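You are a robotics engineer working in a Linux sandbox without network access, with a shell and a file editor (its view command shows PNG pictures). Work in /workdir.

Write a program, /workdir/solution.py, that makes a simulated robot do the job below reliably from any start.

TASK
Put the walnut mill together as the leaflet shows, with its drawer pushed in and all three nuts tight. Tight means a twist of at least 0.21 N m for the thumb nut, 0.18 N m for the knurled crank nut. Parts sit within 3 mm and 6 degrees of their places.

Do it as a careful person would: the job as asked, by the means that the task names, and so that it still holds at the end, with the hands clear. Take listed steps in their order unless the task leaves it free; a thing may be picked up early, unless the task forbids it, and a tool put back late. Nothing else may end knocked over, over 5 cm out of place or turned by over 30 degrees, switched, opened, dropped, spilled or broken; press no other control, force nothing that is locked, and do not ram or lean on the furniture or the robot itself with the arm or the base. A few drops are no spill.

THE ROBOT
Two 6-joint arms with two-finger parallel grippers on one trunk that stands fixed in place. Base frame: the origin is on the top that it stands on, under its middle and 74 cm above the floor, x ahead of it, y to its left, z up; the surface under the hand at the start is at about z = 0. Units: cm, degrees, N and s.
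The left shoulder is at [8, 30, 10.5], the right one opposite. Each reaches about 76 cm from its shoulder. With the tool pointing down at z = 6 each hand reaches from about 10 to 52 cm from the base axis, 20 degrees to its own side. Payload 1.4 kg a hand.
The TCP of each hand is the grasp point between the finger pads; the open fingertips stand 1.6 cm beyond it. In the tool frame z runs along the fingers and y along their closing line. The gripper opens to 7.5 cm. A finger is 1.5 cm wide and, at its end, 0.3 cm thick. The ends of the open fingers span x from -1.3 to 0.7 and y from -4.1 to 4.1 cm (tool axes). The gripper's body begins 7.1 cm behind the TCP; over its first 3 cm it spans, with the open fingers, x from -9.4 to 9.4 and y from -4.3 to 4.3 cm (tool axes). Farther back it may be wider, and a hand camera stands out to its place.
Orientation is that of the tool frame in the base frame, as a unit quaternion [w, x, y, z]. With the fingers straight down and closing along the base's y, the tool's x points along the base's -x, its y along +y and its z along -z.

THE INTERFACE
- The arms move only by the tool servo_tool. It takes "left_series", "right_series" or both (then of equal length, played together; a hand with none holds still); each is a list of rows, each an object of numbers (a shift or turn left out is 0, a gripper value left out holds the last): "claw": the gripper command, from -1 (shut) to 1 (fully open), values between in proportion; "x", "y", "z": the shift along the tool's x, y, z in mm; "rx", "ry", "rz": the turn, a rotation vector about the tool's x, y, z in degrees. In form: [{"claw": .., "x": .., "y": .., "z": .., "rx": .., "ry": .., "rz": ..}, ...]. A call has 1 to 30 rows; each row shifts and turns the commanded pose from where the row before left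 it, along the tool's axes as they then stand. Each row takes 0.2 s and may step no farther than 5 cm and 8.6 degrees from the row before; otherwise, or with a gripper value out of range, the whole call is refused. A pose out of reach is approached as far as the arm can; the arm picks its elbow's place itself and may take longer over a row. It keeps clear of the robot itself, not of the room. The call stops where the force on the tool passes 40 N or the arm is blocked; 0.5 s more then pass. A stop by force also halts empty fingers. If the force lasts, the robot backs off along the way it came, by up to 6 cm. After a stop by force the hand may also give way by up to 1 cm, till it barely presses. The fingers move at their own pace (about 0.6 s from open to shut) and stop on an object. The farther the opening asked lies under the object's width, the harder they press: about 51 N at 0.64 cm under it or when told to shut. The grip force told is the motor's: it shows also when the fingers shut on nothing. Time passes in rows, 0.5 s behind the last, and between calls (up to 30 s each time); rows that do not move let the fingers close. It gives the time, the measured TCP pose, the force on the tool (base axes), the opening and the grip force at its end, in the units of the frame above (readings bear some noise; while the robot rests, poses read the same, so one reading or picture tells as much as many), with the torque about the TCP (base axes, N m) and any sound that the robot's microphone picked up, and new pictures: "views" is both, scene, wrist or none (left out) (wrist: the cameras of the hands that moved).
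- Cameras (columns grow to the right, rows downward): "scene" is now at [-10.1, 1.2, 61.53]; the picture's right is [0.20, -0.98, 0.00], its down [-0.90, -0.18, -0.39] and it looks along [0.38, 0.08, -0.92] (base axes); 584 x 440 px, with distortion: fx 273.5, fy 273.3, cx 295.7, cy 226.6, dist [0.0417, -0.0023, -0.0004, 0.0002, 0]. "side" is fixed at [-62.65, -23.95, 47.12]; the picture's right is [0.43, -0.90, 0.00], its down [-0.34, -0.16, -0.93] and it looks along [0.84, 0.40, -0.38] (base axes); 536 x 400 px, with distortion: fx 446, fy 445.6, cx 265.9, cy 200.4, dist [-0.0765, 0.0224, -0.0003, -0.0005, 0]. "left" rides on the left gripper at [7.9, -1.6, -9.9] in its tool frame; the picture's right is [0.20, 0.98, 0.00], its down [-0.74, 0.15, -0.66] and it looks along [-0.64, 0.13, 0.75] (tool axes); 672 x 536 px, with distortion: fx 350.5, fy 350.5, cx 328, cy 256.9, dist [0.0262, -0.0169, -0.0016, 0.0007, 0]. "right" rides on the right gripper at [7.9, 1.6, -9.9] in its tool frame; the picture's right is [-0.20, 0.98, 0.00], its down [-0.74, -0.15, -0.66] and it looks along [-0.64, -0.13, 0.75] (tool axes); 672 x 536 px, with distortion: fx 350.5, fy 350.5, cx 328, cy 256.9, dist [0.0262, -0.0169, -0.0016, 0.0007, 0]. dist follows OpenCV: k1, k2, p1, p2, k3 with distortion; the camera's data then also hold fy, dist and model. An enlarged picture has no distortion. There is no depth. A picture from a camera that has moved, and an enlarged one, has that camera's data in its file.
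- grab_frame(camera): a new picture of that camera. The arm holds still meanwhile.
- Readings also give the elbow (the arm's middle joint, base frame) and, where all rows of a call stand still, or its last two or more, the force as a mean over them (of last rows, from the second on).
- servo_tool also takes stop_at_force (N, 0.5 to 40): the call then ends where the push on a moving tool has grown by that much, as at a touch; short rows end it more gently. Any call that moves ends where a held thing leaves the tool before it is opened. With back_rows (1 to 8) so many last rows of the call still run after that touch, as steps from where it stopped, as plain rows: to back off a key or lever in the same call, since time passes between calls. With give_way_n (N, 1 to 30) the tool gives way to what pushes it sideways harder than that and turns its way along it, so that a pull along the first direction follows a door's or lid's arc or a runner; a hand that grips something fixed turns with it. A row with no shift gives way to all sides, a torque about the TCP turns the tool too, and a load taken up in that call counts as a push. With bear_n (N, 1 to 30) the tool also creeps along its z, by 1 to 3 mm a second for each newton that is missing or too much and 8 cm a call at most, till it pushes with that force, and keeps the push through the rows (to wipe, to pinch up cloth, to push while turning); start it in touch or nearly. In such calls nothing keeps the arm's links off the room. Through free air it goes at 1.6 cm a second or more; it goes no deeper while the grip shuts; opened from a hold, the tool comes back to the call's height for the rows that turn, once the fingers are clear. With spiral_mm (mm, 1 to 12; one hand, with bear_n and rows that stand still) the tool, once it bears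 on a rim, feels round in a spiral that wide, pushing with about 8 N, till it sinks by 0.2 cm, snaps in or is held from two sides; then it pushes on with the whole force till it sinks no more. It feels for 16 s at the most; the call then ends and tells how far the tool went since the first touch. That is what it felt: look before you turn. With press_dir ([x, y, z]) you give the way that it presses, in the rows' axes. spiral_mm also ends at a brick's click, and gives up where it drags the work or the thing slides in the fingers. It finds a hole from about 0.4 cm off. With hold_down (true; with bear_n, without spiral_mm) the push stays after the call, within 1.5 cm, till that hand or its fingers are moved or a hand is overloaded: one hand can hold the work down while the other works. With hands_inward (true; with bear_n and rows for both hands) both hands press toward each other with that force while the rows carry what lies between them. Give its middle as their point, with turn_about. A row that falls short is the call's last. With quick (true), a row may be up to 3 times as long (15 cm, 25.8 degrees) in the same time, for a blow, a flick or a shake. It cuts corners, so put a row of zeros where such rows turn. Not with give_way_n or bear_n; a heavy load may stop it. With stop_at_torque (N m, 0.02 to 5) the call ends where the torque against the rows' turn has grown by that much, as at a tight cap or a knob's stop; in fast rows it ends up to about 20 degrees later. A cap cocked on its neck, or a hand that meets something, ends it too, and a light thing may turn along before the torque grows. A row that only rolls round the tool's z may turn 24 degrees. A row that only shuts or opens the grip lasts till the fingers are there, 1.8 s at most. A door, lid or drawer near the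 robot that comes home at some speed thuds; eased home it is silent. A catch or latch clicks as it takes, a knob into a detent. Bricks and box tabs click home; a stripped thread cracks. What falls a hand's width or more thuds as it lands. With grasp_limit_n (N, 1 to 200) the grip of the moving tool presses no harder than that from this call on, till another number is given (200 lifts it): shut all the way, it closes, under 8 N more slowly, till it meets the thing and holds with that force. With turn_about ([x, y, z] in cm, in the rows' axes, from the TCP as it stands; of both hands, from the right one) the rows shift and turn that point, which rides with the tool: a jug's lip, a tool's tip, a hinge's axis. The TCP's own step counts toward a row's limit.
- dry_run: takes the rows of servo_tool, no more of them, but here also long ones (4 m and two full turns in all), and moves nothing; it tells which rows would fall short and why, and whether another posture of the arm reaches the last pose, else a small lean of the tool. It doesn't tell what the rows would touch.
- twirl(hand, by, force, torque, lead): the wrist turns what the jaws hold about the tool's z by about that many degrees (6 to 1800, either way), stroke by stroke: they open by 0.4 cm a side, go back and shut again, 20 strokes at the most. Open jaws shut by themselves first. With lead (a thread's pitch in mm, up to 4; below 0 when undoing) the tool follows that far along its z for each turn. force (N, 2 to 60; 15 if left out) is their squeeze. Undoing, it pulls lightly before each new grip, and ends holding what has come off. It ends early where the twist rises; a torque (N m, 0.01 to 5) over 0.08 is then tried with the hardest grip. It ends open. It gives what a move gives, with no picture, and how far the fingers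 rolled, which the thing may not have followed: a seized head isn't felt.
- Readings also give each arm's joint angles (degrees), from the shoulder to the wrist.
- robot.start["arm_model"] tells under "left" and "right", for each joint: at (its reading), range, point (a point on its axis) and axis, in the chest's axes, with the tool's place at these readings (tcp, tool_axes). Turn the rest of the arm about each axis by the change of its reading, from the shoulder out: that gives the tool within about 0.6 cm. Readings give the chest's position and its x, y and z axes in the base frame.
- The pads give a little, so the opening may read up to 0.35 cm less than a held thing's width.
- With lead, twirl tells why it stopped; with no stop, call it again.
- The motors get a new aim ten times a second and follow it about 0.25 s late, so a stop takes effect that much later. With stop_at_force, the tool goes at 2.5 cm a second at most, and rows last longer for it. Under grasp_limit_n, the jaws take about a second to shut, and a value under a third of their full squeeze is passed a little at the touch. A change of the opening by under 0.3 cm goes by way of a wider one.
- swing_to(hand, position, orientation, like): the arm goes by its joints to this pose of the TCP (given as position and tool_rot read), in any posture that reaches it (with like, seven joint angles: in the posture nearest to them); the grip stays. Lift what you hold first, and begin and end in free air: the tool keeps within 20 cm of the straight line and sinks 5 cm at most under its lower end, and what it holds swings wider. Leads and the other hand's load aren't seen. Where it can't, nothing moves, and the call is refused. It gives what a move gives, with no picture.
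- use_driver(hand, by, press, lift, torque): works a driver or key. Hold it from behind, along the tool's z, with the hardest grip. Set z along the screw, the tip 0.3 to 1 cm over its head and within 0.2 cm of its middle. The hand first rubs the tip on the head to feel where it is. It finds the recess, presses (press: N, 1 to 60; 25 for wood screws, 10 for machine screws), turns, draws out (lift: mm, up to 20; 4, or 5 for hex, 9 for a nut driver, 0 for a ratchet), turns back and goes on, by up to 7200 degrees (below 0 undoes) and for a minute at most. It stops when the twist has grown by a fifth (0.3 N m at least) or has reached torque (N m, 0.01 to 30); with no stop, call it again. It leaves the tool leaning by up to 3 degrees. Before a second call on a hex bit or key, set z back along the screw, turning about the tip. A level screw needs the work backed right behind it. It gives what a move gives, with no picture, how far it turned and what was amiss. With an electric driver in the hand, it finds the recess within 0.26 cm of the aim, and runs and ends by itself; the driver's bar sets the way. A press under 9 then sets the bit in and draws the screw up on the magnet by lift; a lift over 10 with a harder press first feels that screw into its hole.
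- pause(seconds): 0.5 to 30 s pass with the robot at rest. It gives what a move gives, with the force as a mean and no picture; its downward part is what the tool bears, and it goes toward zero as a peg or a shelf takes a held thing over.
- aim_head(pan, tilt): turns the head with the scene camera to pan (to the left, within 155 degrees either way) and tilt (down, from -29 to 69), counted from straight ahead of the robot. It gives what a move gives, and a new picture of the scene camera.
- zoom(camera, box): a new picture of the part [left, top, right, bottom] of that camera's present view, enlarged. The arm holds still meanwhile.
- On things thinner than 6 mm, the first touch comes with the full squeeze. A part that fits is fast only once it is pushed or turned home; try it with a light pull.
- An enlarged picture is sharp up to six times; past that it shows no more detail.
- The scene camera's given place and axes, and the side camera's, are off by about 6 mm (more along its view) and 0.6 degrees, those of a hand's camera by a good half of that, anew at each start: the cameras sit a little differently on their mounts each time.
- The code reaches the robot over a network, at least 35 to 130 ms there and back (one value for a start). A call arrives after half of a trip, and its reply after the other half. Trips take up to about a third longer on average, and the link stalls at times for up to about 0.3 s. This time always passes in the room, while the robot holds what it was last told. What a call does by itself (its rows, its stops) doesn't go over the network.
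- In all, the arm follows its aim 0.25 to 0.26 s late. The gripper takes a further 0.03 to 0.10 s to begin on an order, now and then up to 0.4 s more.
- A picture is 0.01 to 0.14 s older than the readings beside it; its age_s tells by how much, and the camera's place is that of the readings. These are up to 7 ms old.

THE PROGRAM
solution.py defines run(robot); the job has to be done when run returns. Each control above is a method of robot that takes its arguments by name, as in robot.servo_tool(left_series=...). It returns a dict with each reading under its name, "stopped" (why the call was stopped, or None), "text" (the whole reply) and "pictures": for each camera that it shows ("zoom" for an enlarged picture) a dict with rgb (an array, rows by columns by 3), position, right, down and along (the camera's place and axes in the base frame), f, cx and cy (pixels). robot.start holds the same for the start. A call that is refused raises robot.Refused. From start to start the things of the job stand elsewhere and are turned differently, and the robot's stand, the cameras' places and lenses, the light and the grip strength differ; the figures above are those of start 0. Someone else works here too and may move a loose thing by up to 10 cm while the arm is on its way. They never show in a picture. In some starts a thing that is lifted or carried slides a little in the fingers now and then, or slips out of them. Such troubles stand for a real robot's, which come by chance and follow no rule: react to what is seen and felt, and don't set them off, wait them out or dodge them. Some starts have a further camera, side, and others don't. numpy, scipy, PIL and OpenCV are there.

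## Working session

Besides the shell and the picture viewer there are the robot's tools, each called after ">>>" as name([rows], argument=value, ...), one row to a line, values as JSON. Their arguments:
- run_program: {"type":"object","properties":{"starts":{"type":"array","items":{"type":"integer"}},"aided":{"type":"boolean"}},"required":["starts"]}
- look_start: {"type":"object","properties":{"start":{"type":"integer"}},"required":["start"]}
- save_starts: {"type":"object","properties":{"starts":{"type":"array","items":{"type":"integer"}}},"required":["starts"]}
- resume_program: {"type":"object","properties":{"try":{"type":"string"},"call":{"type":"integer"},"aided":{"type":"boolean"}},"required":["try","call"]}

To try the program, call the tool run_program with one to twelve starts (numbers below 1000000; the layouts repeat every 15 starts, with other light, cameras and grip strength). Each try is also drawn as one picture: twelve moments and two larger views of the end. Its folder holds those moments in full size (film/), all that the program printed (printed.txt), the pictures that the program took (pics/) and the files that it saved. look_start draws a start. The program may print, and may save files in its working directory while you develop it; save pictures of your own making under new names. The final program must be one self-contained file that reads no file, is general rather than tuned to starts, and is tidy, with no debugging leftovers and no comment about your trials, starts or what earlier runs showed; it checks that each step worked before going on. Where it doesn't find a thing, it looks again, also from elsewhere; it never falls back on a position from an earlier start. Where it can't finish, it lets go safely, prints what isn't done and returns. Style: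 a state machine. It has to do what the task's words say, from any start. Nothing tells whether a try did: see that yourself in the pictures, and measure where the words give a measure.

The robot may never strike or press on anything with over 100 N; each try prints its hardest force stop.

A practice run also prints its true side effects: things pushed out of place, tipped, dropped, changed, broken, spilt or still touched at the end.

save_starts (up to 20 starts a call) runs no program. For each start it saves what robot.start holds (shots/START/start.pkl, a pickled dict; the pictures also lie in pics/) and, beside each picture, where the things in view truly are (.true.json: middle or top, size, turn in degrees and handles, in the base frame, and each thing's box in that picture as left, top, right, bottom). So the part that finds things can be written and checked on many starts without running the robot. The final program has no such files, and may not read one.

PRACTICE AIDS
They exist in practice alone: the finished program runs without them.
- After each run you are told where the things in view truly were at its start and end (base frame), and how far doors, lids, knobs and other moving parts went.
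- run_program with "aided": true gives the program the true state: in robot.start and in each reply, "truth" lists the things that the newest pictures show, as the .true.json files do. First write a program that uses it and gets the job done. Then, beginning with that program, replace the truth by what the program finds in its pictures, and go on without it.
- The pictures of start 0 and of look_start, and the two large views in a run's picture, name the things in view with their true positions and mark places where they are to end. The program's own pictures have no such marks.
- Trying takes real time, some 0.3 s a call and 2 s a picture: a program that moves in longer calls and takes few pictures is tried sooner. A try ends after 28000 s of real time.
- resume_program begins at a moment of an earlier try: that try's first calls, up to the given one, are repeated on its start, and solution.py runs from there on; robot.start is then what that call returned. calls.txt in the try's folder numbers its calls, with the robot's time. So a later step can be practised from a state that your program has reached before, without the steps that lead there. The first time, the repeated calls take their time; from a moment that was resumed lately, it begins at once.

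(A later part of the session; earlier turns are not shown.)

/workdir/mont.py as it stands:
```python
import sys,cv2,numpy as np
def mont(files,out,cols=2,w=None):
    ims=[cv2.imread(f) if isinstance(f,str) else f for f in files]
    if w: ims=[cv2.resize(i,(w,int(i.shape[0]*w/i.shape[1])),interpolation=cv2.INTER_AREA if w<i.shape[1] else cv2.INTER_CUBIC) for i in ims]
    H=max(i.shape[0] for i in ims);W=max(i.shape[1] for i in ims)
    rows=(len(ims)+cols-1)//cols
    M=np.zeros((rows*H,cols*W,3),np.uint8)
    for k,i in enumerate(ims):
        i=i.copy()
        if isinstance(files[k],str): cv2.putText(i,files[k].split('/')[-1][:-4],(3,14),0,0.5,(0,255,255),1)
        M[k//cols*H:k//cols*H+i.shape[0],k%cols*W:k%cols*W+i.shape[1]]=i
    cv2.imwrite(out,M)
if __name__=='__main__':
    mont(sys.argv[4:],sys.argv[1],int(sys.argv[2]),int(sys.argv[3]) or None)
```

```bash
cd /workdir; cat hooks.py dev.py truth.py; cat exp/x2.py
```

```text
# ---- development hooks ----
import pickle,sys,os,traceback,types,re
exec(open('/workdir/truth.py').read())
np.set_printoptions(precision=2,suppress=True,linewidth=200)
G=globals()
STATIC={**{n:v for n,v in G.items() if isinstance(v,(Shape,Kind))},**{'K'+n:k for n,k in KINDS.items()},**{'F%d'%n:k for n,k in FINGERS.items()},**{'S%d'%n:k for n,k in enumerate(STEPS)}}
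class Pk(pickle.Pickler):
    def persistent_id(s,o):
        if isinstance(o,Log): return ('robot',)
        if isinstance(o,type) and G.get(o.__name__) is o and o.__module__==Log.__module__: return ('class',o.__name__)
        if isinstance(o,(Shape,Kind,Step)):
            for n,v in STATIC.items():
                if v is o: return ('static',n)
        if isinstance(o,np.ndarray) and o.size>200000: return ('big',)
def dump(o,f):
    with open(f,'wb') as h: Pk(h).dump(o)
def undump(f,robot=None):
    class U(pickle.Unpickler):
        def persistent_load(s,p): return robot if p[0]=='robot' else G[p[1]] if p[0]=='class' else STATIC[p[1]] if p[0]=='static' else None
    return U(open(f,'rb')).load()
def _gs(s):
    d={k:v for k,v in s.__dict__.items() if k in('focal','centre','camera','size')}
    if getattr(s,'keep',0): d['png']=cv2.imencode('.png',np.dstack([s.rgb,s.masked]),[cv2.IMWRITE_PNG_COMPRESSION,1])[1].tobytes()
    return d
def _ss(s,d):
    s.__dict__.update(d)
    if 'png' in d: a=cv2.imdecode(np.frombuffer(d['png'],np.uint8),-1); s.rgb=a[...,:3].copy(); s.masked=a[...,3].copy()
    else: s.masked=np.zeros(s.size[::-1],np.uint8)
Picture.__getstate__=_gs; Picture.__setstate__=_ss
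class Log:
    n=0; f=None
    def __init__(s,robot): s.r=robot; s.start=robot.start; s.Refused=robot.Refused; s.truth=robot.start.get('truth'); s.L=[]
    def __getattr__(s,n):
        f=getattr(s.r,n)
        def g(**k):
            Log.n+=1; r=f(**k)
            if r.get('truth'): s.truth=r['truth']
            s.L.append((Log.n,n,k,{a:b for a,b in r.items() if a!='pictures'}))
            for l in r.get('text','').split('\n'):
                if not l.startswith(('left_','right_','clock','chest','head','left joints','right joints','taken','stops so far')) and 'of its own' not in l: say('  !!',l[:300])
            return r
        return g
def say(*a):
    if Log.f: print(Log.n,*a,file=Log.f,flush=True)
    else: print(*a)
def wrapm(cls,name,after):
    f=getattr(cls,name)
    def g(s,*a,**k): r=f(s,*a,**k); after(s,r,*a,**k); return r
    setattr(cls,name,g)
def _sent(s,r,aims,*a,**k):
    who='<'.join(f.name for f in traceback.extract_stack()[::-1] if f.name not in('g','_sent','send'))
    o=''
    if s.held and JOB.seat: 
        d=inverse(JOB.seat.world)@s.held.world; o=f'off {s.held.place-JOB.seat.place} rot {JOB.seat.world[:3,:3]@rotvec_of(d)}'
    say(' ','<'.join(who.split('<')[:2]),s.side[0],len(aims),'pad',s.pad,'lag',s.lag,'w',s.width,'F',np.array(s.reply[s.side+'_ft_force']),'Tz',s.reply[s.side+'_torque'][2],o)
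def drawfit(P,sights,w=480):
    k=w/P.size[0]; im=cv2.resize((255*(P.rgb[:,:,::-1]/255)**.7).astype(np.uint8),None,fx=k,fy=k,interpolation=cv2.INTER_AREA)
    for s in sights:
        if s.picture is not P: continue
        px=(P.project(apply(s.body.world,s.points))[0]+.5)*k-.5
        for (u,v),m in zip(np.clip(px,-9,9000),s.matched): cv2.circle(im,(int(u*8),int(v*8)),5,(0,255,0) if m else (0,0,255),-1,cv2.LINE_AA,3)
    return cv2.resize(im,(w,int(w*.78)))
def nameof(b): return b.kind.name if hasattr(b,'kind') else 'f'
def hook_match():
    m=Worker.match; last={}
    wrapm(Fit,'refine',lambda s,r,*a: last.update(F=s))
    def g(s,pictures,needed,*a,**k):
        tag=f'{Log.n:04d}'
        if not os.path.exists(f'look/{tag}.pkl'):
            for P in pictures: P.keep=1
            dump((s,pictures,needed,a,k),f'look/{tag}.pkl')
            for P in pictures: P.keep=0
        b=needed[0]; w0=b.world; l0=b.local.copy(); arm=next((x for x in s.arms.values() if x.camera is pictures[-1].camera),s.arms['left']); h0=arm.pad
        r=m(s,pictures,needed,*a,**k); F=last['F']
        cv2.imwrite(f'look/{tag}.jpg',np.hstack([drawfit(P,F.sights) for P in pictures]))
        T=[t for t in (s.robot.truth or []) if TN.get(t['name'])==nameof(b)]; o=''
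        if T: t=min(T,key=lambda t:norm(t['centre']-b.middle)); o=f"true-est {t['centre']-b.middle} tilt {t['tilt']}/{tilt_of(b.world):.1f}"
        say('  LOOK',r,' '.join(f'{nameof(x)[:7]}={F.support(x):.2f}' for x in dict.fromkeys([b]+[q.body for q in F.sights]) if x is b or x is s.mill),'/'.join(f'{F.support(b,P):.1f}' for P in pictures),'dhand',arm.pad-h0,'dlocal',twist_of(inverse(l0)@b.local),o)
        return r
    Worker.match=g
def truth_survey(s):
    T=json.load(open('/workdir/keep/truths.json')); t0=[t for t in s.robot.start['truth'] if 'base' in t['name']][0]
    T=min(T,key=lambda L:sum(norm(np.subtract(t['centre'],t0['centre']))+abs(t['yaw']-t0['yaw']) for t in L if 'base' in t['name']))
    for t in T:
        if t['name'] in TN:
            p=next(p for p in s.parts if p.kind.name==TN[t['name']] and not p.found); p.put(s.table,truth_pose(t)).loosen_flat(.15,1); p.found=True
            if p.kind.name=='spindle': p.loosen(.1,1)
    s.room.set_clutter(truth_heights(T)); s.room.rest={'left':vec(20,-35,100,55,0,0),'right':vec(-20,-35,100,55,0,0)}
    for a in s.arms.values(): s.park(a)
    s.match([s.scene.whole(),s.scene.close_up(s.mill.middle,16)],[s.mill],[p for p in s.parts if p.found and p is not s.mill])
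    return s.choose
import json
def run(robot):
    global JOB
    R=Log(robot); Log.f=open('trace.txt','w'); os.makedirs('look',exist_ok=True); os.makedirs('ck',exist_ok=True); t0=time.time()
    cv2.setNumThreads(1)
    wrapm(Arm,'send',_sent); hook_match()
    if CFG.get('truth'): Job.survey=truth_survey; truth_survey.__name__='survey'
    if CFG.get('resume'):
        f=CFG['resume']; JOB,name=undump(f,R); Log.n=int(re.findall(r'ck/(\d+)',f)[0]); JOB.room.set_clutter(JOB.room.heights)
    else: JOB,name=Job(R),'prepare'; JOB.done=CFG.get('first',0)
    def enter(s,state):
        name=state.__name__; dump((s,name),f'ck/{Log.n:04d}_{name}.pkl'); c=s.carry
        say('STATE',name,STEPS[min(s.done,len(STEPS)-1)].name,f't={time.time()-t0:.0f} cpu={time.process_time():.0f}',f'{c.part.kind.name} {c.arm.side} cost {c.cost:.1f} final {c.final} w {c.width} pad {apply(c.grip,PAD)} q {solve(c.arm.side,c.part.world@c.grip).round()} -> {solve(c.arm.side,c.goal@c.grip).round()}' if name=='fetch' else '')
        if CFG.get('until') and eval(CFG['until']): raise KeyboardInterrupt
    try:
        if 'experiment' in G: experiment(JOB,R)
        elif hasattr(Job,'enter'):
            e=Job.enter; Job.enter=lambda s,state:(enter(s,state),e(s,state))[1]; JOB.work(getattr(JOB,name))
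        else:
            state=getattr(JOB,name)
            while state: enter(JOB,state); state=state()
    except KeyboardInterrupt: print('until',JOB.done,round(time.time()-t0))
    except Exception: say(traceback.format_exc()); print(traceback.format_exc()[-400:])
    finally: dump((JOB,'choose'),f'ck/{Log.n:04d}_end.pkl'); pickle.dump(R.L,open('log.pkl','wb'))
import glob,pickle,json,sys
for f in sorted(glob.glob('/workdir/src/s*.py')): exec(compile(open(f).read(),f,'exec'))
from mont import mont
from scipy.spatial import cKDTree
np.set_printoptions(precision=2,suppress=True,linewidth=170)
def load(f):
    p={k:(np.array(v) if isinstance(v,list) else v) for k,v in json.load(open(f+'.json')).items()}; p['rgb']=cv2.imread(f+'.png')[:,:,::-1].copy(); return p
def campose(p):
    u,_,v=np.linalg.svd(np.array([p['right'],p['down'],p['along']]).T); return pose(u@v,p['position'])
def mkpic(p,parent=None,frame=None):
    rgb=p['rgb']
    if 'dist' in p:
        K=np.array([[p['f'],0,p['cx']],[0,p['fy'],p['cy']],[0,0,1]]);K2=K.copy();K2[1,1]=p['f']
        rgb=cv2.undistort(rgb,K,np.array(p['dist']),None,K2)
    if frame is None:
        frame=Frame(parent).put(parent,campose(p))
    P=Picture(rgb,p['f'],(p['cx'],p['cy']),frame)
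    if 'dist' in p: P.masked[:6]=P.masked[-6:]=1; P.masked[:,:6]=P.masked[:,-6:]=1
    return P
def draw(P,sights,k=1.5,txt=''):
    im=cv2.resize((255*(P.rgb[:,:,::-1]/255)**.6).astype(np.uint8),None,fx=k,fy=k,interpolation=cv2.INTER_CUBIC)
    for s in sights:
        if s.picture is not P: continue
        px=(P.project(apply(s.body.world,s.points))[0]+.5)*k-.5
        for (u,v),m in zip(np.clip(px,-9,9000),s.matched): cv2.circle(im,(int(u*8),int(v*8)),8,(0,255,0) if m else (0,0,255),-1,cv2.LINE_AA,3)
    cv2.putText(im,txt,(4,18),0,.6,(0,255,255),1,cv2.LINE_AA)
    return im
def calibrate(make,par,fits,bodies,iters=4,sig=.2,width=1.5,fixed=()):
    names=[n for n in par if n not in fixed]; p0=dict(par)
    for it in range(iters):
        keys={(b.key,) if hasattr(b,'key') else () for b in bodies}; kof=lambda b:(b.key,) if hasattr(b,'key') else ()
        SH={k:make(*k,**par) for k in keys}; ALT={k:[make(*k,**{**par,n:par[n]+.01}) for n in names] for k in keys}
        for b in bodies: b.shape=SH[kof(b)]
        H=np.eye(len(names))/sig**2; g=-np.array([par[n]-p0[n] for n in names])/sig**2
        for F in fits:
            F.look(); F.refine((2*width,width))
            A=[];y=[];W=[]
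            for s in F.sights:
                px,sl,sc=s.linearise(F.loose); s.probe(px,int(4*width)+3); miss,lk=s.match(px,np.hypot(width,.012*sc))
                rows=np.einsum("nc,nck->nk",s.normal,sl); J=np.zeros((len(px),len(names)))
                if s.body in bodies:
                    eye=apply(inverse(s.body.world),s.picture.camera.place); sh=SH[kof(s.body)]; alt=ALT[kof(s.body)]
                    def at(shape):
                        P,T,_=shape.edges(eye)
                        d,i=cKDTree(np.c_[P,.3*T]).query(np.c_[s.points,.3*s.tangents],k=4)
                        D=P[i]-s.points[:,None]; Tm=T[i]+s.tangents[:,None]; Tm/=np.linalg.norm(Tm,axis=2,keepdims=True)+1e-9
                        D-=(D*Tm).sum(2,keepdims=True)*Tm
                        D=D[np.arange(len(D)),np.linalg.norm(D,axis=2).argmin(1)]
                        ok=np.linalg.norm(D,axis=1)<.03
                        return ((s.picture.project(apply(s.body.world,s.points+D))[0]-px)*s.normal).sum(1),ok
                    b0,ok0=at(sh)
                    for k,a in enumerate(alt):
                        b1,ok=at(a); J[:,k]=(b1-b0)/.01*ok*ok0
                A.append(np.c_[J,rows]);y.append(miss);W.append(lk/(lk+.2)/(2*np.hypot(.6,.02*sc))**2)
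            if not A: continue
            A=np.vstack(A);y=np.concatenate(y);W=np.concatenate(W);n=len(names)
            N=A.T@(A*W[:,None]);b=A.T@(W*y); N[n:,n:]+=np.eye(len(N)-n); b[n:]-=F.state
            K=N[:n,n:]@np.linalg.inv(N[n:,n:]); H+=N[:n,:n]-K@N[n:,:n]; g+=b[:n]-K@b[n:]
        d=np.linalg.solve(H,g)
        for n,v in zip(names,d): par[n]+=v
    sd=np.sqrt(np.diag(np.linalg.inv(H)))
    print(', '.join(f'{n}={par[n]:.3f}({s*1000:.0f})' for n,s in zip(names,sd)))
    return par
exec(open('/workdir/plot.py').read())

class FakeRobot:
    def __init__(s,start): s.start=start
def draw_balls(im,P,c,r,k=1,col=(0,255,255)):
    px,d=P.project(c)
    for p,dd,rr in zip(px,d,r):
        if dd>rr+1 and abs(p).max()<5000: cv2.circle(im,(int(p[0]*k),int(p[1]*k)),int(k*rr*P.focal/dd),col,1,cv2.LINE_AA)
exec(open('/workdir/truth.py').read())
def truth_of(n):
    n%=15; T=[]
    def add(L):
        for t in L:
            if not any(t['name']==u['name'] and norm(np.subtract(t['centre'],u['centre']))<1 for u in T): T.append(t)
    for f in glob.glob(f'/workdir/runs/00[39]_start{n}/log.pkl'):
        for _,_,r,_ in pickle.load(open(f,'rb')): add(r.get('truth') or [])
    for g in glob.glob(f'/workdir/shots/{n}/pics/*.true.json'):
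        j=json.load(open(g)); add(j if isinstance(j,list) else j.get('things',j))
    return T
exec(compile(open('/workdir/hooks.py').read(),'/workdir/hooks.py','exec'))
TN={"spindle block":"block",'walnut mill base':'base','nut drawer':'drawer','burr ring':'burr ring','burr spindle':'spindle','mill hopper':'hopper','bridge bar':'bridge','brass bushing':'bushing','mill crank':'crank','thumb nut':'thumb nut','knurled crank nut':'crank nut'}
def truth_pose(t):
    k=TN[t['name']]; T=flat_pose(*t['centre'][:2],t['yaw'])
    if k=='base': return T@shift(y=2.55)
    if k=='crank': return T@shift(-4.1)
    if k=='spindle': return shift(*t['centre'])@rot_z(t['yaw']+SPY)@rot_y(t['tilt'])@shift(z=-7.45)
    return T
SPY=-90
def truth_heights(T):
    H=np.zeros(GRID_CELLS[:2]); G=np.stack([*np.indices(GRID_CELLS[:2]),np.zeros(GRID_CELLS[:2])],-1)+GRID_LOW
    for t in T:
        if t['name'] in TN: continue
        L=apply(inverse(flat_pose(*t['centre'][:2],t['yaw'])),G); s=np.array(t['size'])/2
        m=(abs(L[...,0])<s[0]+.5)&(abs(L[...,1])<s[1]+.5); h=np.full(m.shape,t['centre'][2]+s[2]+.5)
        if t['name']=='leaflet': h=np.minimum(h,(L[...,1]+s[1]+1.5)*2.5)
        H=np.maximum(H,m*h)
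    return H
def experiment(s,R):
    arm,part,step=s.carry.arm,s.carry.part,s.step
    def tr(tag=''):
        s.watcher.camera.close_up(part.middle,5); t=min([t for t in R.truth if 'nut' in t['name'] and 'drawer' not in t['name']],key=lambda t:norm(t['centre']-part.middle)); b=[t for t in R.truth if 'base' in t['name']]
        say('TRUE',tag,t['centre'],t['yaw'],'T',arm.reply[arm.side+'_torque'],'rotlag',rotvec_of(arm.hand.reading@inverse(arm.aim)),'lag',arm.lag,'yaw %.1f'%bearing(arm.hand.world[:3,1]),arm.reply[arm.side+'_finger_force'],b[0]['yaw'] if b else '')
        return t
    s.travel(arm,moved(s.seat.world,UP*step.hover)@inverse(part.local))
    s.watch(arm,part.middle-UP*step.hover/2,step.mouth)
    s.pass_gate(arm,lambda:s.above_seat(1.8,s.mill),.08,3)
    arm.press(s.above_seat(.5,s.mill)@inverse(part.local)); arm.open(4.6); arm.held=None; part.put(s.mill); arm.aim=arm.hand.reading
    c=s.seat.place; az=bearing(arm.hand.world[:3,2]); a0=az+62; a1=az-62; h=.75
    at=lambda a,h:tool_pose(c+UP*(h+1.0),a,32)@shift(*-PAD)
    def arc(a,b,h,step=7.8): return [at(x,h) for x in np.linspace(a,b,1+math.ceil(abs(a-b)/step))[1:]]
    for n in range(22):
        arm.move(*arc(az,a0,h)); arm.shut(15)
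        ok=arm.press(*arc(a0,a1,h-.3),step=4,stop_at_torque=.2); t=tr('turn'); az=bearing(arm.hand.world[:3,1])-90; az=a1+wrap(az-a1); h-=(a0-az)/360*.125
        arm.aim=arm.aim if ok else arm.hand.reading; arm.send([arm.hand.reading]); arm.open(4.6)
        if not ok: break
    for force,N in ((15,5),(200,16)):
        arm.move(*arc(az,a0,h),at(a0,h)); arm.shut(force); tr('shut'); az=a0
        for k in range(N):
            az-=3; ok=arm.press(at(az+1.5,h),at(az,h)); tr('step')
            if not ok: break
        arm.send([arm.hand.reading]); tr('relax'); arm.open(4.6); az=a1+wrap(bearing(arm.hand.world[:3,1])-90-a1)
    s.let_go(arm,None,4.6)
```

View /workdir/start0/pics/000_scene.png

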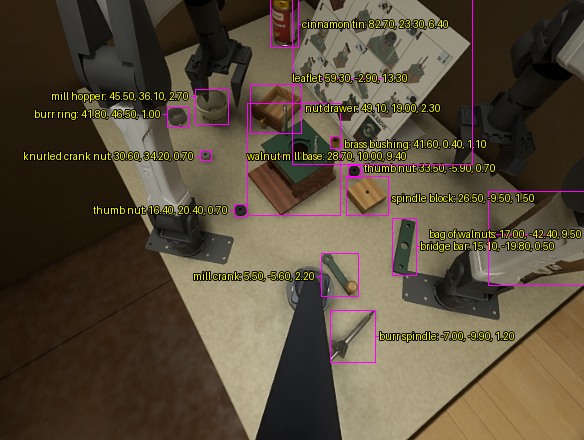

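```bash
cd /workdir; cat mont.py plot.py ortho.py; cat exp/x1.py; ls keep exp runs; ls runs/016_start3 runs/016_start3/film; cat keep/plans.py keep/feas.py
```

```text
import sys,cv2,numpy as np
def mont(files,out,cols=2,w=None):
    ims=[cv2.imread(f) if isinstance(f,str) else f for f in files]
    if w: ims=[cv2.resize(i,(w,int(i.shape[0]*w/i.shape[1])),interpolation=cv2.INTER_AREA if w<i.shape[1] else cv2.INTER_CUBIC) for i in ims]
    H=max(i.shape[0] for i in ims);W=max(i.shape[1] for i in ims)
    rows=(len(ims)+cols-1)//cols
    M=np.zeros((rows*H,cols*W,3),np.uint8)
    for k,i in enumerate(ims):
        i=i.copy()
        if isinstance(files[k],str): cv2.putText(i,files[k].split('/')[-1][:-4],(3,14),0,0.5,(0,255,255),1)
        M[k//cols*H:k//cols*H+i.shape[0],k%cols*W:k%cols*W+i.shape[1]]=i
    cv2.imwrite(out,M)
if __name__=='__main__':
    mont(sys.argv[4:],sys.argv[1],int(sys.argv[2]),int(sys.argv[3]) or None)
def plot(series,w=620,h=300,title='',xs=None,lim=None):
    im=np.full((h,w,3),255,np.uint8); A=np.array(series,float)
    if A.ndim==1: A=A[:,None]
    lo,hi=lim or (np.nanmin(A),np.nanmax(A)); hi=max(hi,lo+1e-6)
    xs=np.arange(len(A)) if xs is None else np.array(xs,float)
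    X=lambda x:int(45+(x-xs.min())/max(np.ptp(xs),1e-9)*(w-55)); Y=lambda y:int(h-18-(y-lo)/(hi-lo)*(h-40))
    def ticks(a,b):
        s=10**math.floor(math.log10((b-a)/3+1e-12)); s*= 5 if (b-a)/s>18 else 2 if (b-a)/s>8 else 1
        return np.arange(math.ceil(a/s),math.floor(b/s)+1)*s
    for t in ticks(lo,hi): cv2.line(im,(45,Y(t)),(w,Y(t)),(150,)*3 if abs(t)<1e-9 else (225,)*3); cv2.putText(im,'%g'%round(t,4),(2,Y(t)+4),0,.38,(0,0,0))
    for t in ticks(xs.min(),xs.max()): cv2.line(im,(X(t),20),(X(t),h-18),(225,)*3); cv2.putText(im,'%g'%round(t,4),(X(t)-8,h-4),0,.38,(0,0,0))
    C=[(0,0,220),(0,160,0),(220,0,0),(200,0,200),(0,150,230),(0,0,0),(200,200,0)]
    for k in range(A.shape[1]):
        P=[(X(x),Y(np.clip(y,lo,hi))) for x,y in zip(xs,A[:,k]) if np.isfinite(y)]
        cv2.polylines(im,[np.array(P)],False,C[k%7],1,cv2.LINE_AA)
        for p in P: cv2.circle(im,p,1,C[k%7],-1)
    cv2.putText(im,title,(50,14),0,.45,(0,0,0)); return im
exec(open('src/s10_geom.py').read())
import pickle
from mont import mont
def prj(p,X):
    d=np.asarray(X,float)-p['position']
    x=d@p['right']/(d@p['along']);y=d@p['down']/(d@p['along'])
    if 'dist' in p:
        k=p['dist'];r2=x*x+y*y;s=1+k[0]*r2+k[1]*r2*r2
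        x,y=x*s+2*k[2]*x*y+k[3]*(r2+2*x*x),y*s+k[2]*(r2+2*y*y)+2*k[3]*x*y
    return np.stack([p['f']*x+p['cx'],p.get('fy',p['f'])*y+p['cy']],-1)
def plane(p,O,U,V,ur,vr,k=60,gam=.6):
    u=np.arange(ur[0],ur[1],1/k);v=np.arange(vr[1],vr[0],-1/k)
    X=O+u[None,:,None]*U+v[:,None,None]*V
    m=prj(p,X).astype(np.float32)
    im=cv2.remap((255*(p['rgb'][:,:,::-1]/255)**gam).astype(np.uint8),m[...,0],m[...,1],cv2.INTER_CUBIC)
    for a in range(int(ur[0]),int(ur[1])+1):
        for b in range(int(vr[0]),int(vr[1])+1):
            cv2.circle(im,(int((a-ur[0])*k),int((vr[1]-b)*k)),1,(0,0,255),-1)
        cv2.putText(im,str(a),(int((a-ur[0])*k)-4,12),0,.4,(0,255,255))
    for b in range(int(vr[0]),int(vr[1])+1): cv2.putText(im,str(b),(0,int((vr[1]-b)*k)+4),0,.4,(0,255,255))
    return im
import json
def load(f):
    p={k:(np.array(v) if isinstance(v,list) else v) for k,v in json.load(open(f+'.json')).items()}; p['rgb']=cv2.imread(f+'.png')[:,:,::-1].copy(); return p
def experiment(s,R):
    s.prepare(); truth_survey(s)
    mill=s.mill; t0=[t for t in R.start['truth'] if 'base' in t['name']][0]
    goal=flat_pose(*(mill.place[:2]+(vec(-6,-8) if mill.place[0]>30 else vec(6,-9))),yaw_of(mill.world)+(-40 if mill.place[0]>30 else 40))
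    path=[moved(blend(mill.world,goal,f),UP*z) for f,z in ((0,0),(0,3),(.5,3),(1,3),(1,0))]
    best=None
    for order in (POSTS,POSTS[::-1]):
        opts=[]
        for arm,x in zip(s.arms.values(),order):
            grips=np.array([tool_pose((x,0,z),az,lean)@shift(*-PAD) for z in (15,16.5) for az in range(0,360,10) for lean in range(35,91,10) if heading(az)[0]*x<-1.5])
            st=[(p@grips,3.5,0.) for p in path]+[(moved(p@grips,6*way_out(p@grips)),3.5,1.) for p in path[:1]]
            c=s.room.cost(arm,st[1:-1],0,[mill])+s.room.cost(arm,[st[0],st[-1]]); opts.append((c.min(),grips[c.argmin()]))
        if best is None or opts[0][0]+opts[1][0]<best[0][0]+best[1][0]: best=opts
    say('costs',[b[0] for b in best]); G_={a:b[1] for a,b in zip(s.arms.values(),best)}
    for arm,g in G_.items(): s.reach(arm,mill,g,3.5); say(arm.posture)
    def both(place,n):
        play({a:[blend(a.aim,a.hand.reading_for(place@g),(k+1)/n) for k in range(n)] for a,g in G_.items()})
        for a in G_: say(a.side,'pad',a.pad,'lag',a.lag,'rot',gap(a.aim,a.hand.reading)[1],a.width,a.reply[a.side+'_ft_force']); a.aim=a.hand.reading
    def tr():
        s.scene.close_up(mill.middle,22); say([t for t in R.truth if 'base' in t['name']])
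    play({a:[a.aim]*2 for a in G_},[0.]); tr()
    for k in range(4): both(moved(mill.world,UP*1.5),6); tr()
    for f in (.25,.5,.75,1): both(moved(blend(mill.world,goal,f),UP*1.5),5); tr()
    for k in range(3): both(moved(goal,UP*-.5),6); tr()
    mill.put(s.table,goal)
    play({a:[a.aim] for a in G_},[3.5]); tr()
    for a in G_: s.let_go(a,None,3.5)
    tr(); say('goal',goal[:3,3],yaw_of(goal))
exp:
e1.py
e2.py
e3.py
e4.py
e5.py
e6.py
logw.py
mv.py
x1.py
x2.py

keep:
armerr.pkl
c1.py
c2.py
c3.py
c4.py
c5.py
c6.py
feas.py
plans.py
truths.json

runs:
002_start11
003_start11
004_start11
005_start11
006_start11
006_start26
006_start41
007_start11
007_start26
008_start0
009_start0
009_start1
009_start10
009_start13
009_start14
009_start2
009_start3
009_start4
009_start5
009_start6
009_start7
009_start8
010_start11
010_start26
011_start11
011_start26
011_start41
011_start56
012_start3
012_start7
013_start14
013_start6
014_start11
014_start3
014_start7
014_start8
015_start3
016_start3
runs/016_start3:
calls.txt
ck
film
film.png
log.pkl
look
pics
printed.txt
solution.py
trace.txt

runs/016_start3/film:
00_330s.png
01_349s.png
02_367s.png
03_387s.png
04_407s.png
05_430s.png
06_483s.png
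07_510s.png
08_541s.png
09_573s.png
10_604s.png
11_620s.png
exec(open('/workdir/dev.py').read())
TT=json.load(open('keep/truths.json'))
def planview(T,txt='',k=3.2):
    im=np.full((int(105*k),int(130*k),3),255,np.uint8)
    P=lambda p:np.stack([(65-p[...,1])*k,(85-p[...,0])*k],-1).astype(np.int32)
    for t in T:
        if t['name'] in TN:
            K=KINDS[TN[t['name']]]; W=truth_pose(t)
            for s in K.shape.solids: cv2.polylines(im,[cv2.convexHull(P(apply(W@s.at,s.corners)))],1,(0,0,200) if K.name=='base' else (0,140,0) if K.name=='block' else (200,0,0),1,cv2.LINE_AA)
        else:
            a,b,_=np.array(t['size'])/2; c=apply(flat_pose(*t['centre'][:2],t['yaw']),[(a,b,0),(-a,b,0),(-a,-b,0),(a,-b,0)])
            cv2.polylines(im,[P(c)],1,(90,90,90),1,cv2.LINE_AA); cv2.putText(im,t['name'][:7],tuple(map(int,P(np.array(t['centre']))-(15,0))),0,.35,(0,0,0))
    for r in (*ROOT.values(),vec(0,0,0)): cv2.circle(im,tuple(map(int,P(r))),int(5*k),(0,0,0),1)
    b=[t for t in T if 'base' in t['name']][0]; W=truth_pose(b)
    cv2.putText(im,f"{txt} {W[0,3]:.0f},{W[1,3]:.0f} front {bearing(-W[:3,1]):.0f}",(3,14),0,.5,(0,0,0)); im[-1]=im[:,-1]=0
    return im
mont([planview(T,str(n)) for n,T in enumerate(TT)],'/tmp/m.png',4)
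exec(open('/workdir/dev.py').read())
print({k.name:len(k.grasps[0]) for k in KINDS.values() if k.pinches},len(DRAWER_BY_KNOB.grasps[0]))
for n in map(int,sys.argv[1:]):
    R=FakeRobot(pickle.load(open(f'shots/{n}/start.pkl','rb'))); W=Frame(); T=truth_of(n)
    arms={s:Arm(R,s,W) for s in SIDES}; parts=[]
    for t in T:
        if t['name'] in TN: p=Part(KINDS[TN[t['name']]],W).put(W,truth_pose(t)); p.found=True; parts.append(p)
    room=Room(arms,parts); room.set_clutter(truth_heights(T)); room.rest={'left':vec(30,-35,100,55,0,0),'right':vec(-30,-35,100,55,0,0)}
    get=lambda k:[p for p in parts if p.kind.name==k]; B=get('base')[0].world; front=-B[:3,1]
    steps=[('drawer',[shift(0,-8.4,1.5)],[UP*.2,front*4.9+UP*.3,front*5.5+UP*3],None),('drawer',[shift(0,-2.2,1.5)],[front*0,front*3],DRAWER_BY_KNOB),
     ('burr ring',[shift(z=9.6)],[UP*0,UP*3],None),('spindle',[shift(z=6.4)],[UP*0,UP*3,UP*7],None),('hopper',[shift(z=10.4)],[UP*0,UP*3,UP*7,UP*12],None),
     ('bridge',[shift(z=15.8)],[UP*0,UP*3,UP*6.7],None),('bushing',[shift(z=15.8)],[UP*0,UP*3,UP*6.7],None),
     ('thumb nut',[shift(5.4,0,16.8)],[UP*0,UP*3.5],None),('thumb nut',[shift(-5.4,0,16.8)],[UP*0,UP*3.5],None),('crank',[flat_pose(0,0,a,19) for a in (20,110,200,290)],[UP*0,UP*3.5],None),('crank nut',[shift(z=19.8)],[UP*0,UP*3],None)]
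    out=[];t0=time.time()
    for k,seats,offs,kind in steps:
        c=[p for p in get(k) if p.parent is W or kind]
        if not c: out.append(k[:7]+':?'); continue
        p=c[0]; o=k[:7]+':'
        for it in range(3):
            c=plan_carry(room,p,[B@s for s in seats],offs,kind,*([[UP*0]] if kind else []))
            if c is None:
                o+='NONE(%s)'%('seat' if any(np.isfinite(Holds(room,a,kind or p.kind,[p.world],LIFT,ignore=[p]).cost.min()) for a in arms.values()) else 'pick'); p.put(get('base')[0],B@seats[0]); break
            tool=c.goal@c.grip; o+=f"{c.arm.side[0].upper()}{c.cost:.0f}"+(f"@{angle_between(tool[:3,2],-UP):.0f}" if c.final else '>')
            p.put(get('base')[0] if c.final else W,c.goal)
            if c.final: break
        out.append(o)
    print(n,f'{time.time()-t0:.0f}s',' '.join(out),flush=True)
```

```bash
cd /workdir; python3 keep/plans.py; ls runs/016_start3/pics | tail -5; ls pics | head -30; ls runs/003*/ 
```

```text
517_zoom.png
519_zoom.json
519_zoom.png
521_zoom.json
521_zoom.png
calls.txt
film
film.png
pics
printed.txt
solution.py
```

View /tmp/m.png

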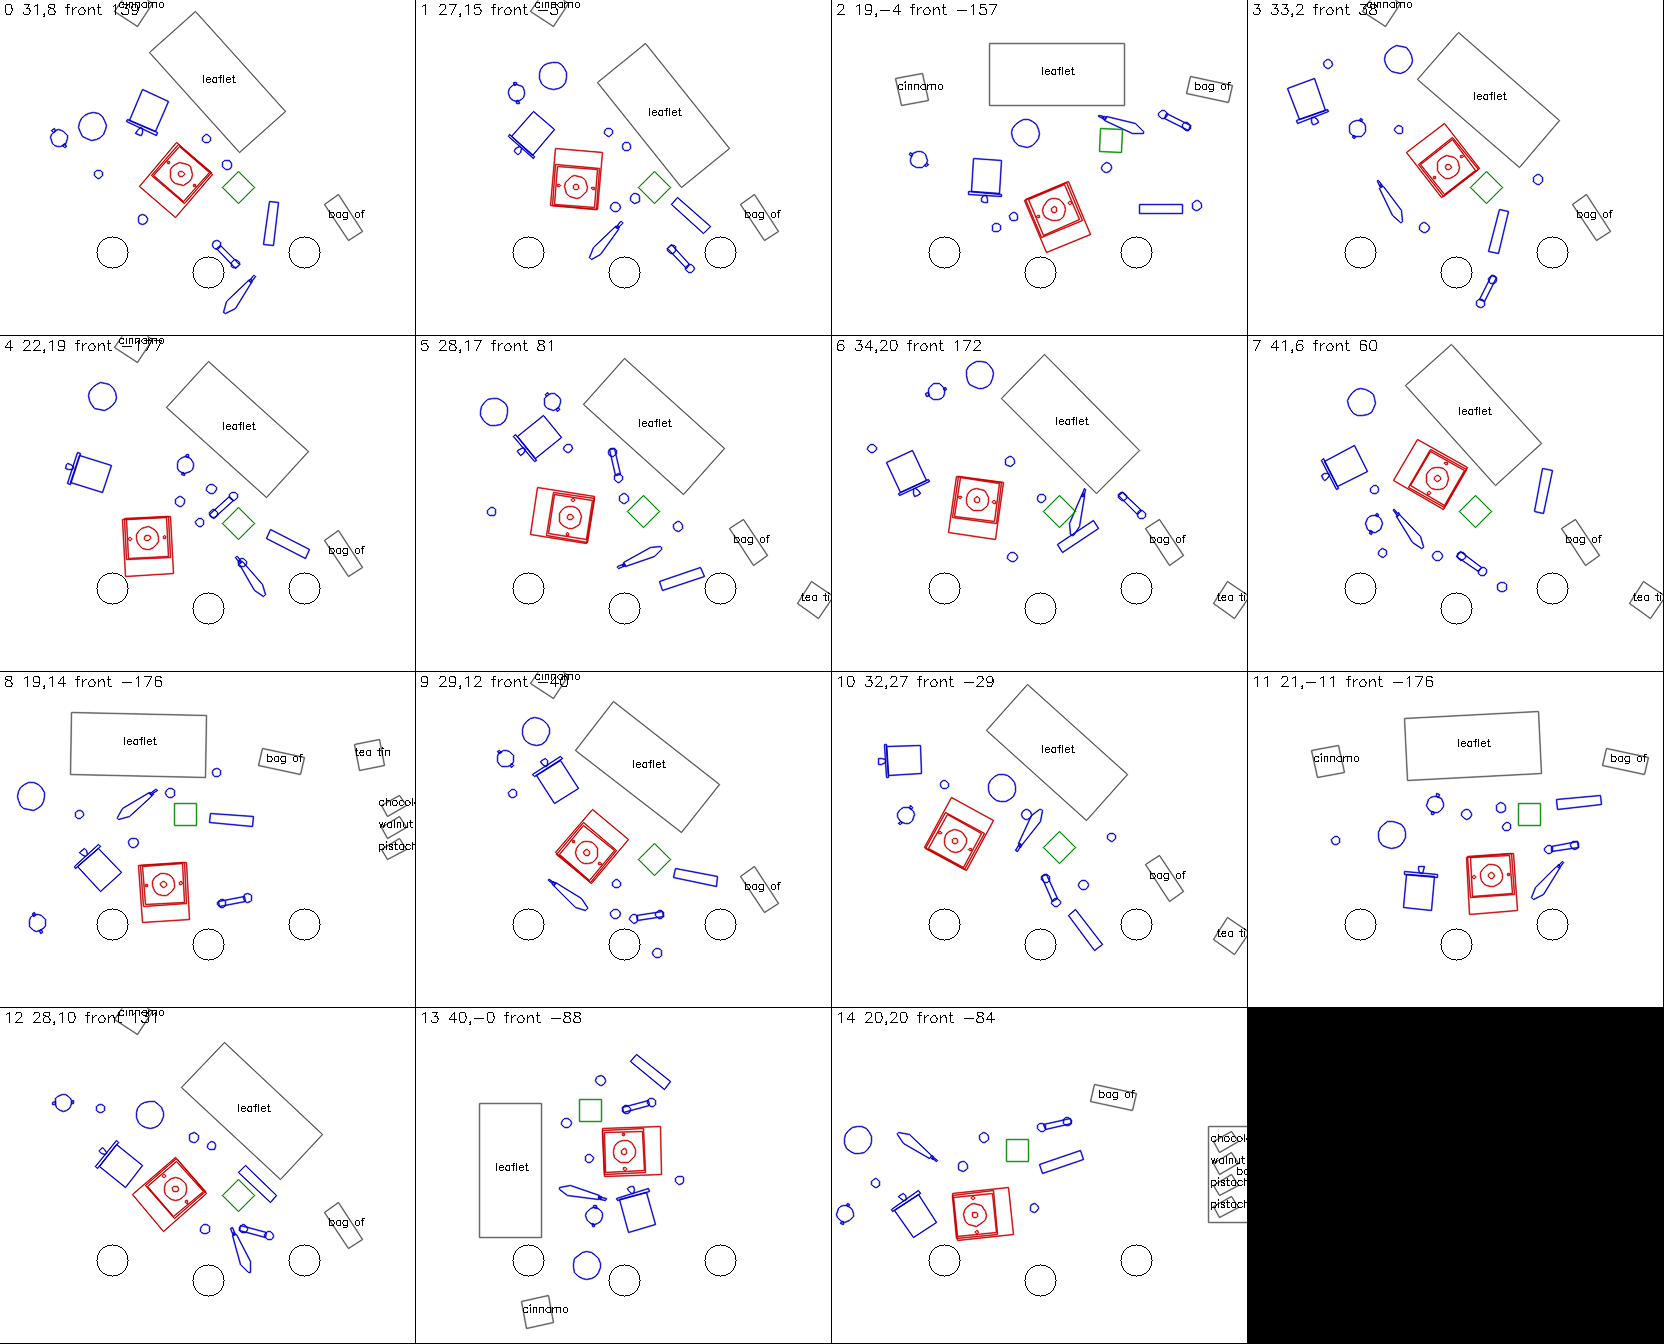

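View /workdir/runs/016_start3/film.png

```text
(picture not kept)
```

```bash
cd /workdir; ls runs/016_start3/pics/*zoom.png | wc -l; python3 - <<'E'
import glob,cv2,numpy as np
from mont import mont
F=sorted(glob.glob('runs/016_start3/pics/*zoom.png'))
print([f[-12:-9] for f in F])
ims=[]
for f in [F[6],F[-24],F[-22],F[-12],F[-6],F[-1]]:
    im=cv2.imread(f); im=(255*(im/255)**.6).astype(np.uint8)[::-1,::-1].copy(); cv2.putText(im,f[-12:-9],(5,20),0,.7,(0,255,255)); ims.append(im)
mont(ims,'/tmp/m.png',3,480)
E
```

```text
51
['333', '336', '338', '339', '341', '343', '344', '345', '354', '361', '368', '374', '381', '387', '394', '400', '407', '413', '420', '426', '433', '439', '446', '452', '458', '465', '470', '472', '474', '476', '478', '480', '482', '486', '488', '490', '492', '494', '496', '499', '501', '503', '505', '507', '509', '511', '513', '515', '517', '519', '521']
```

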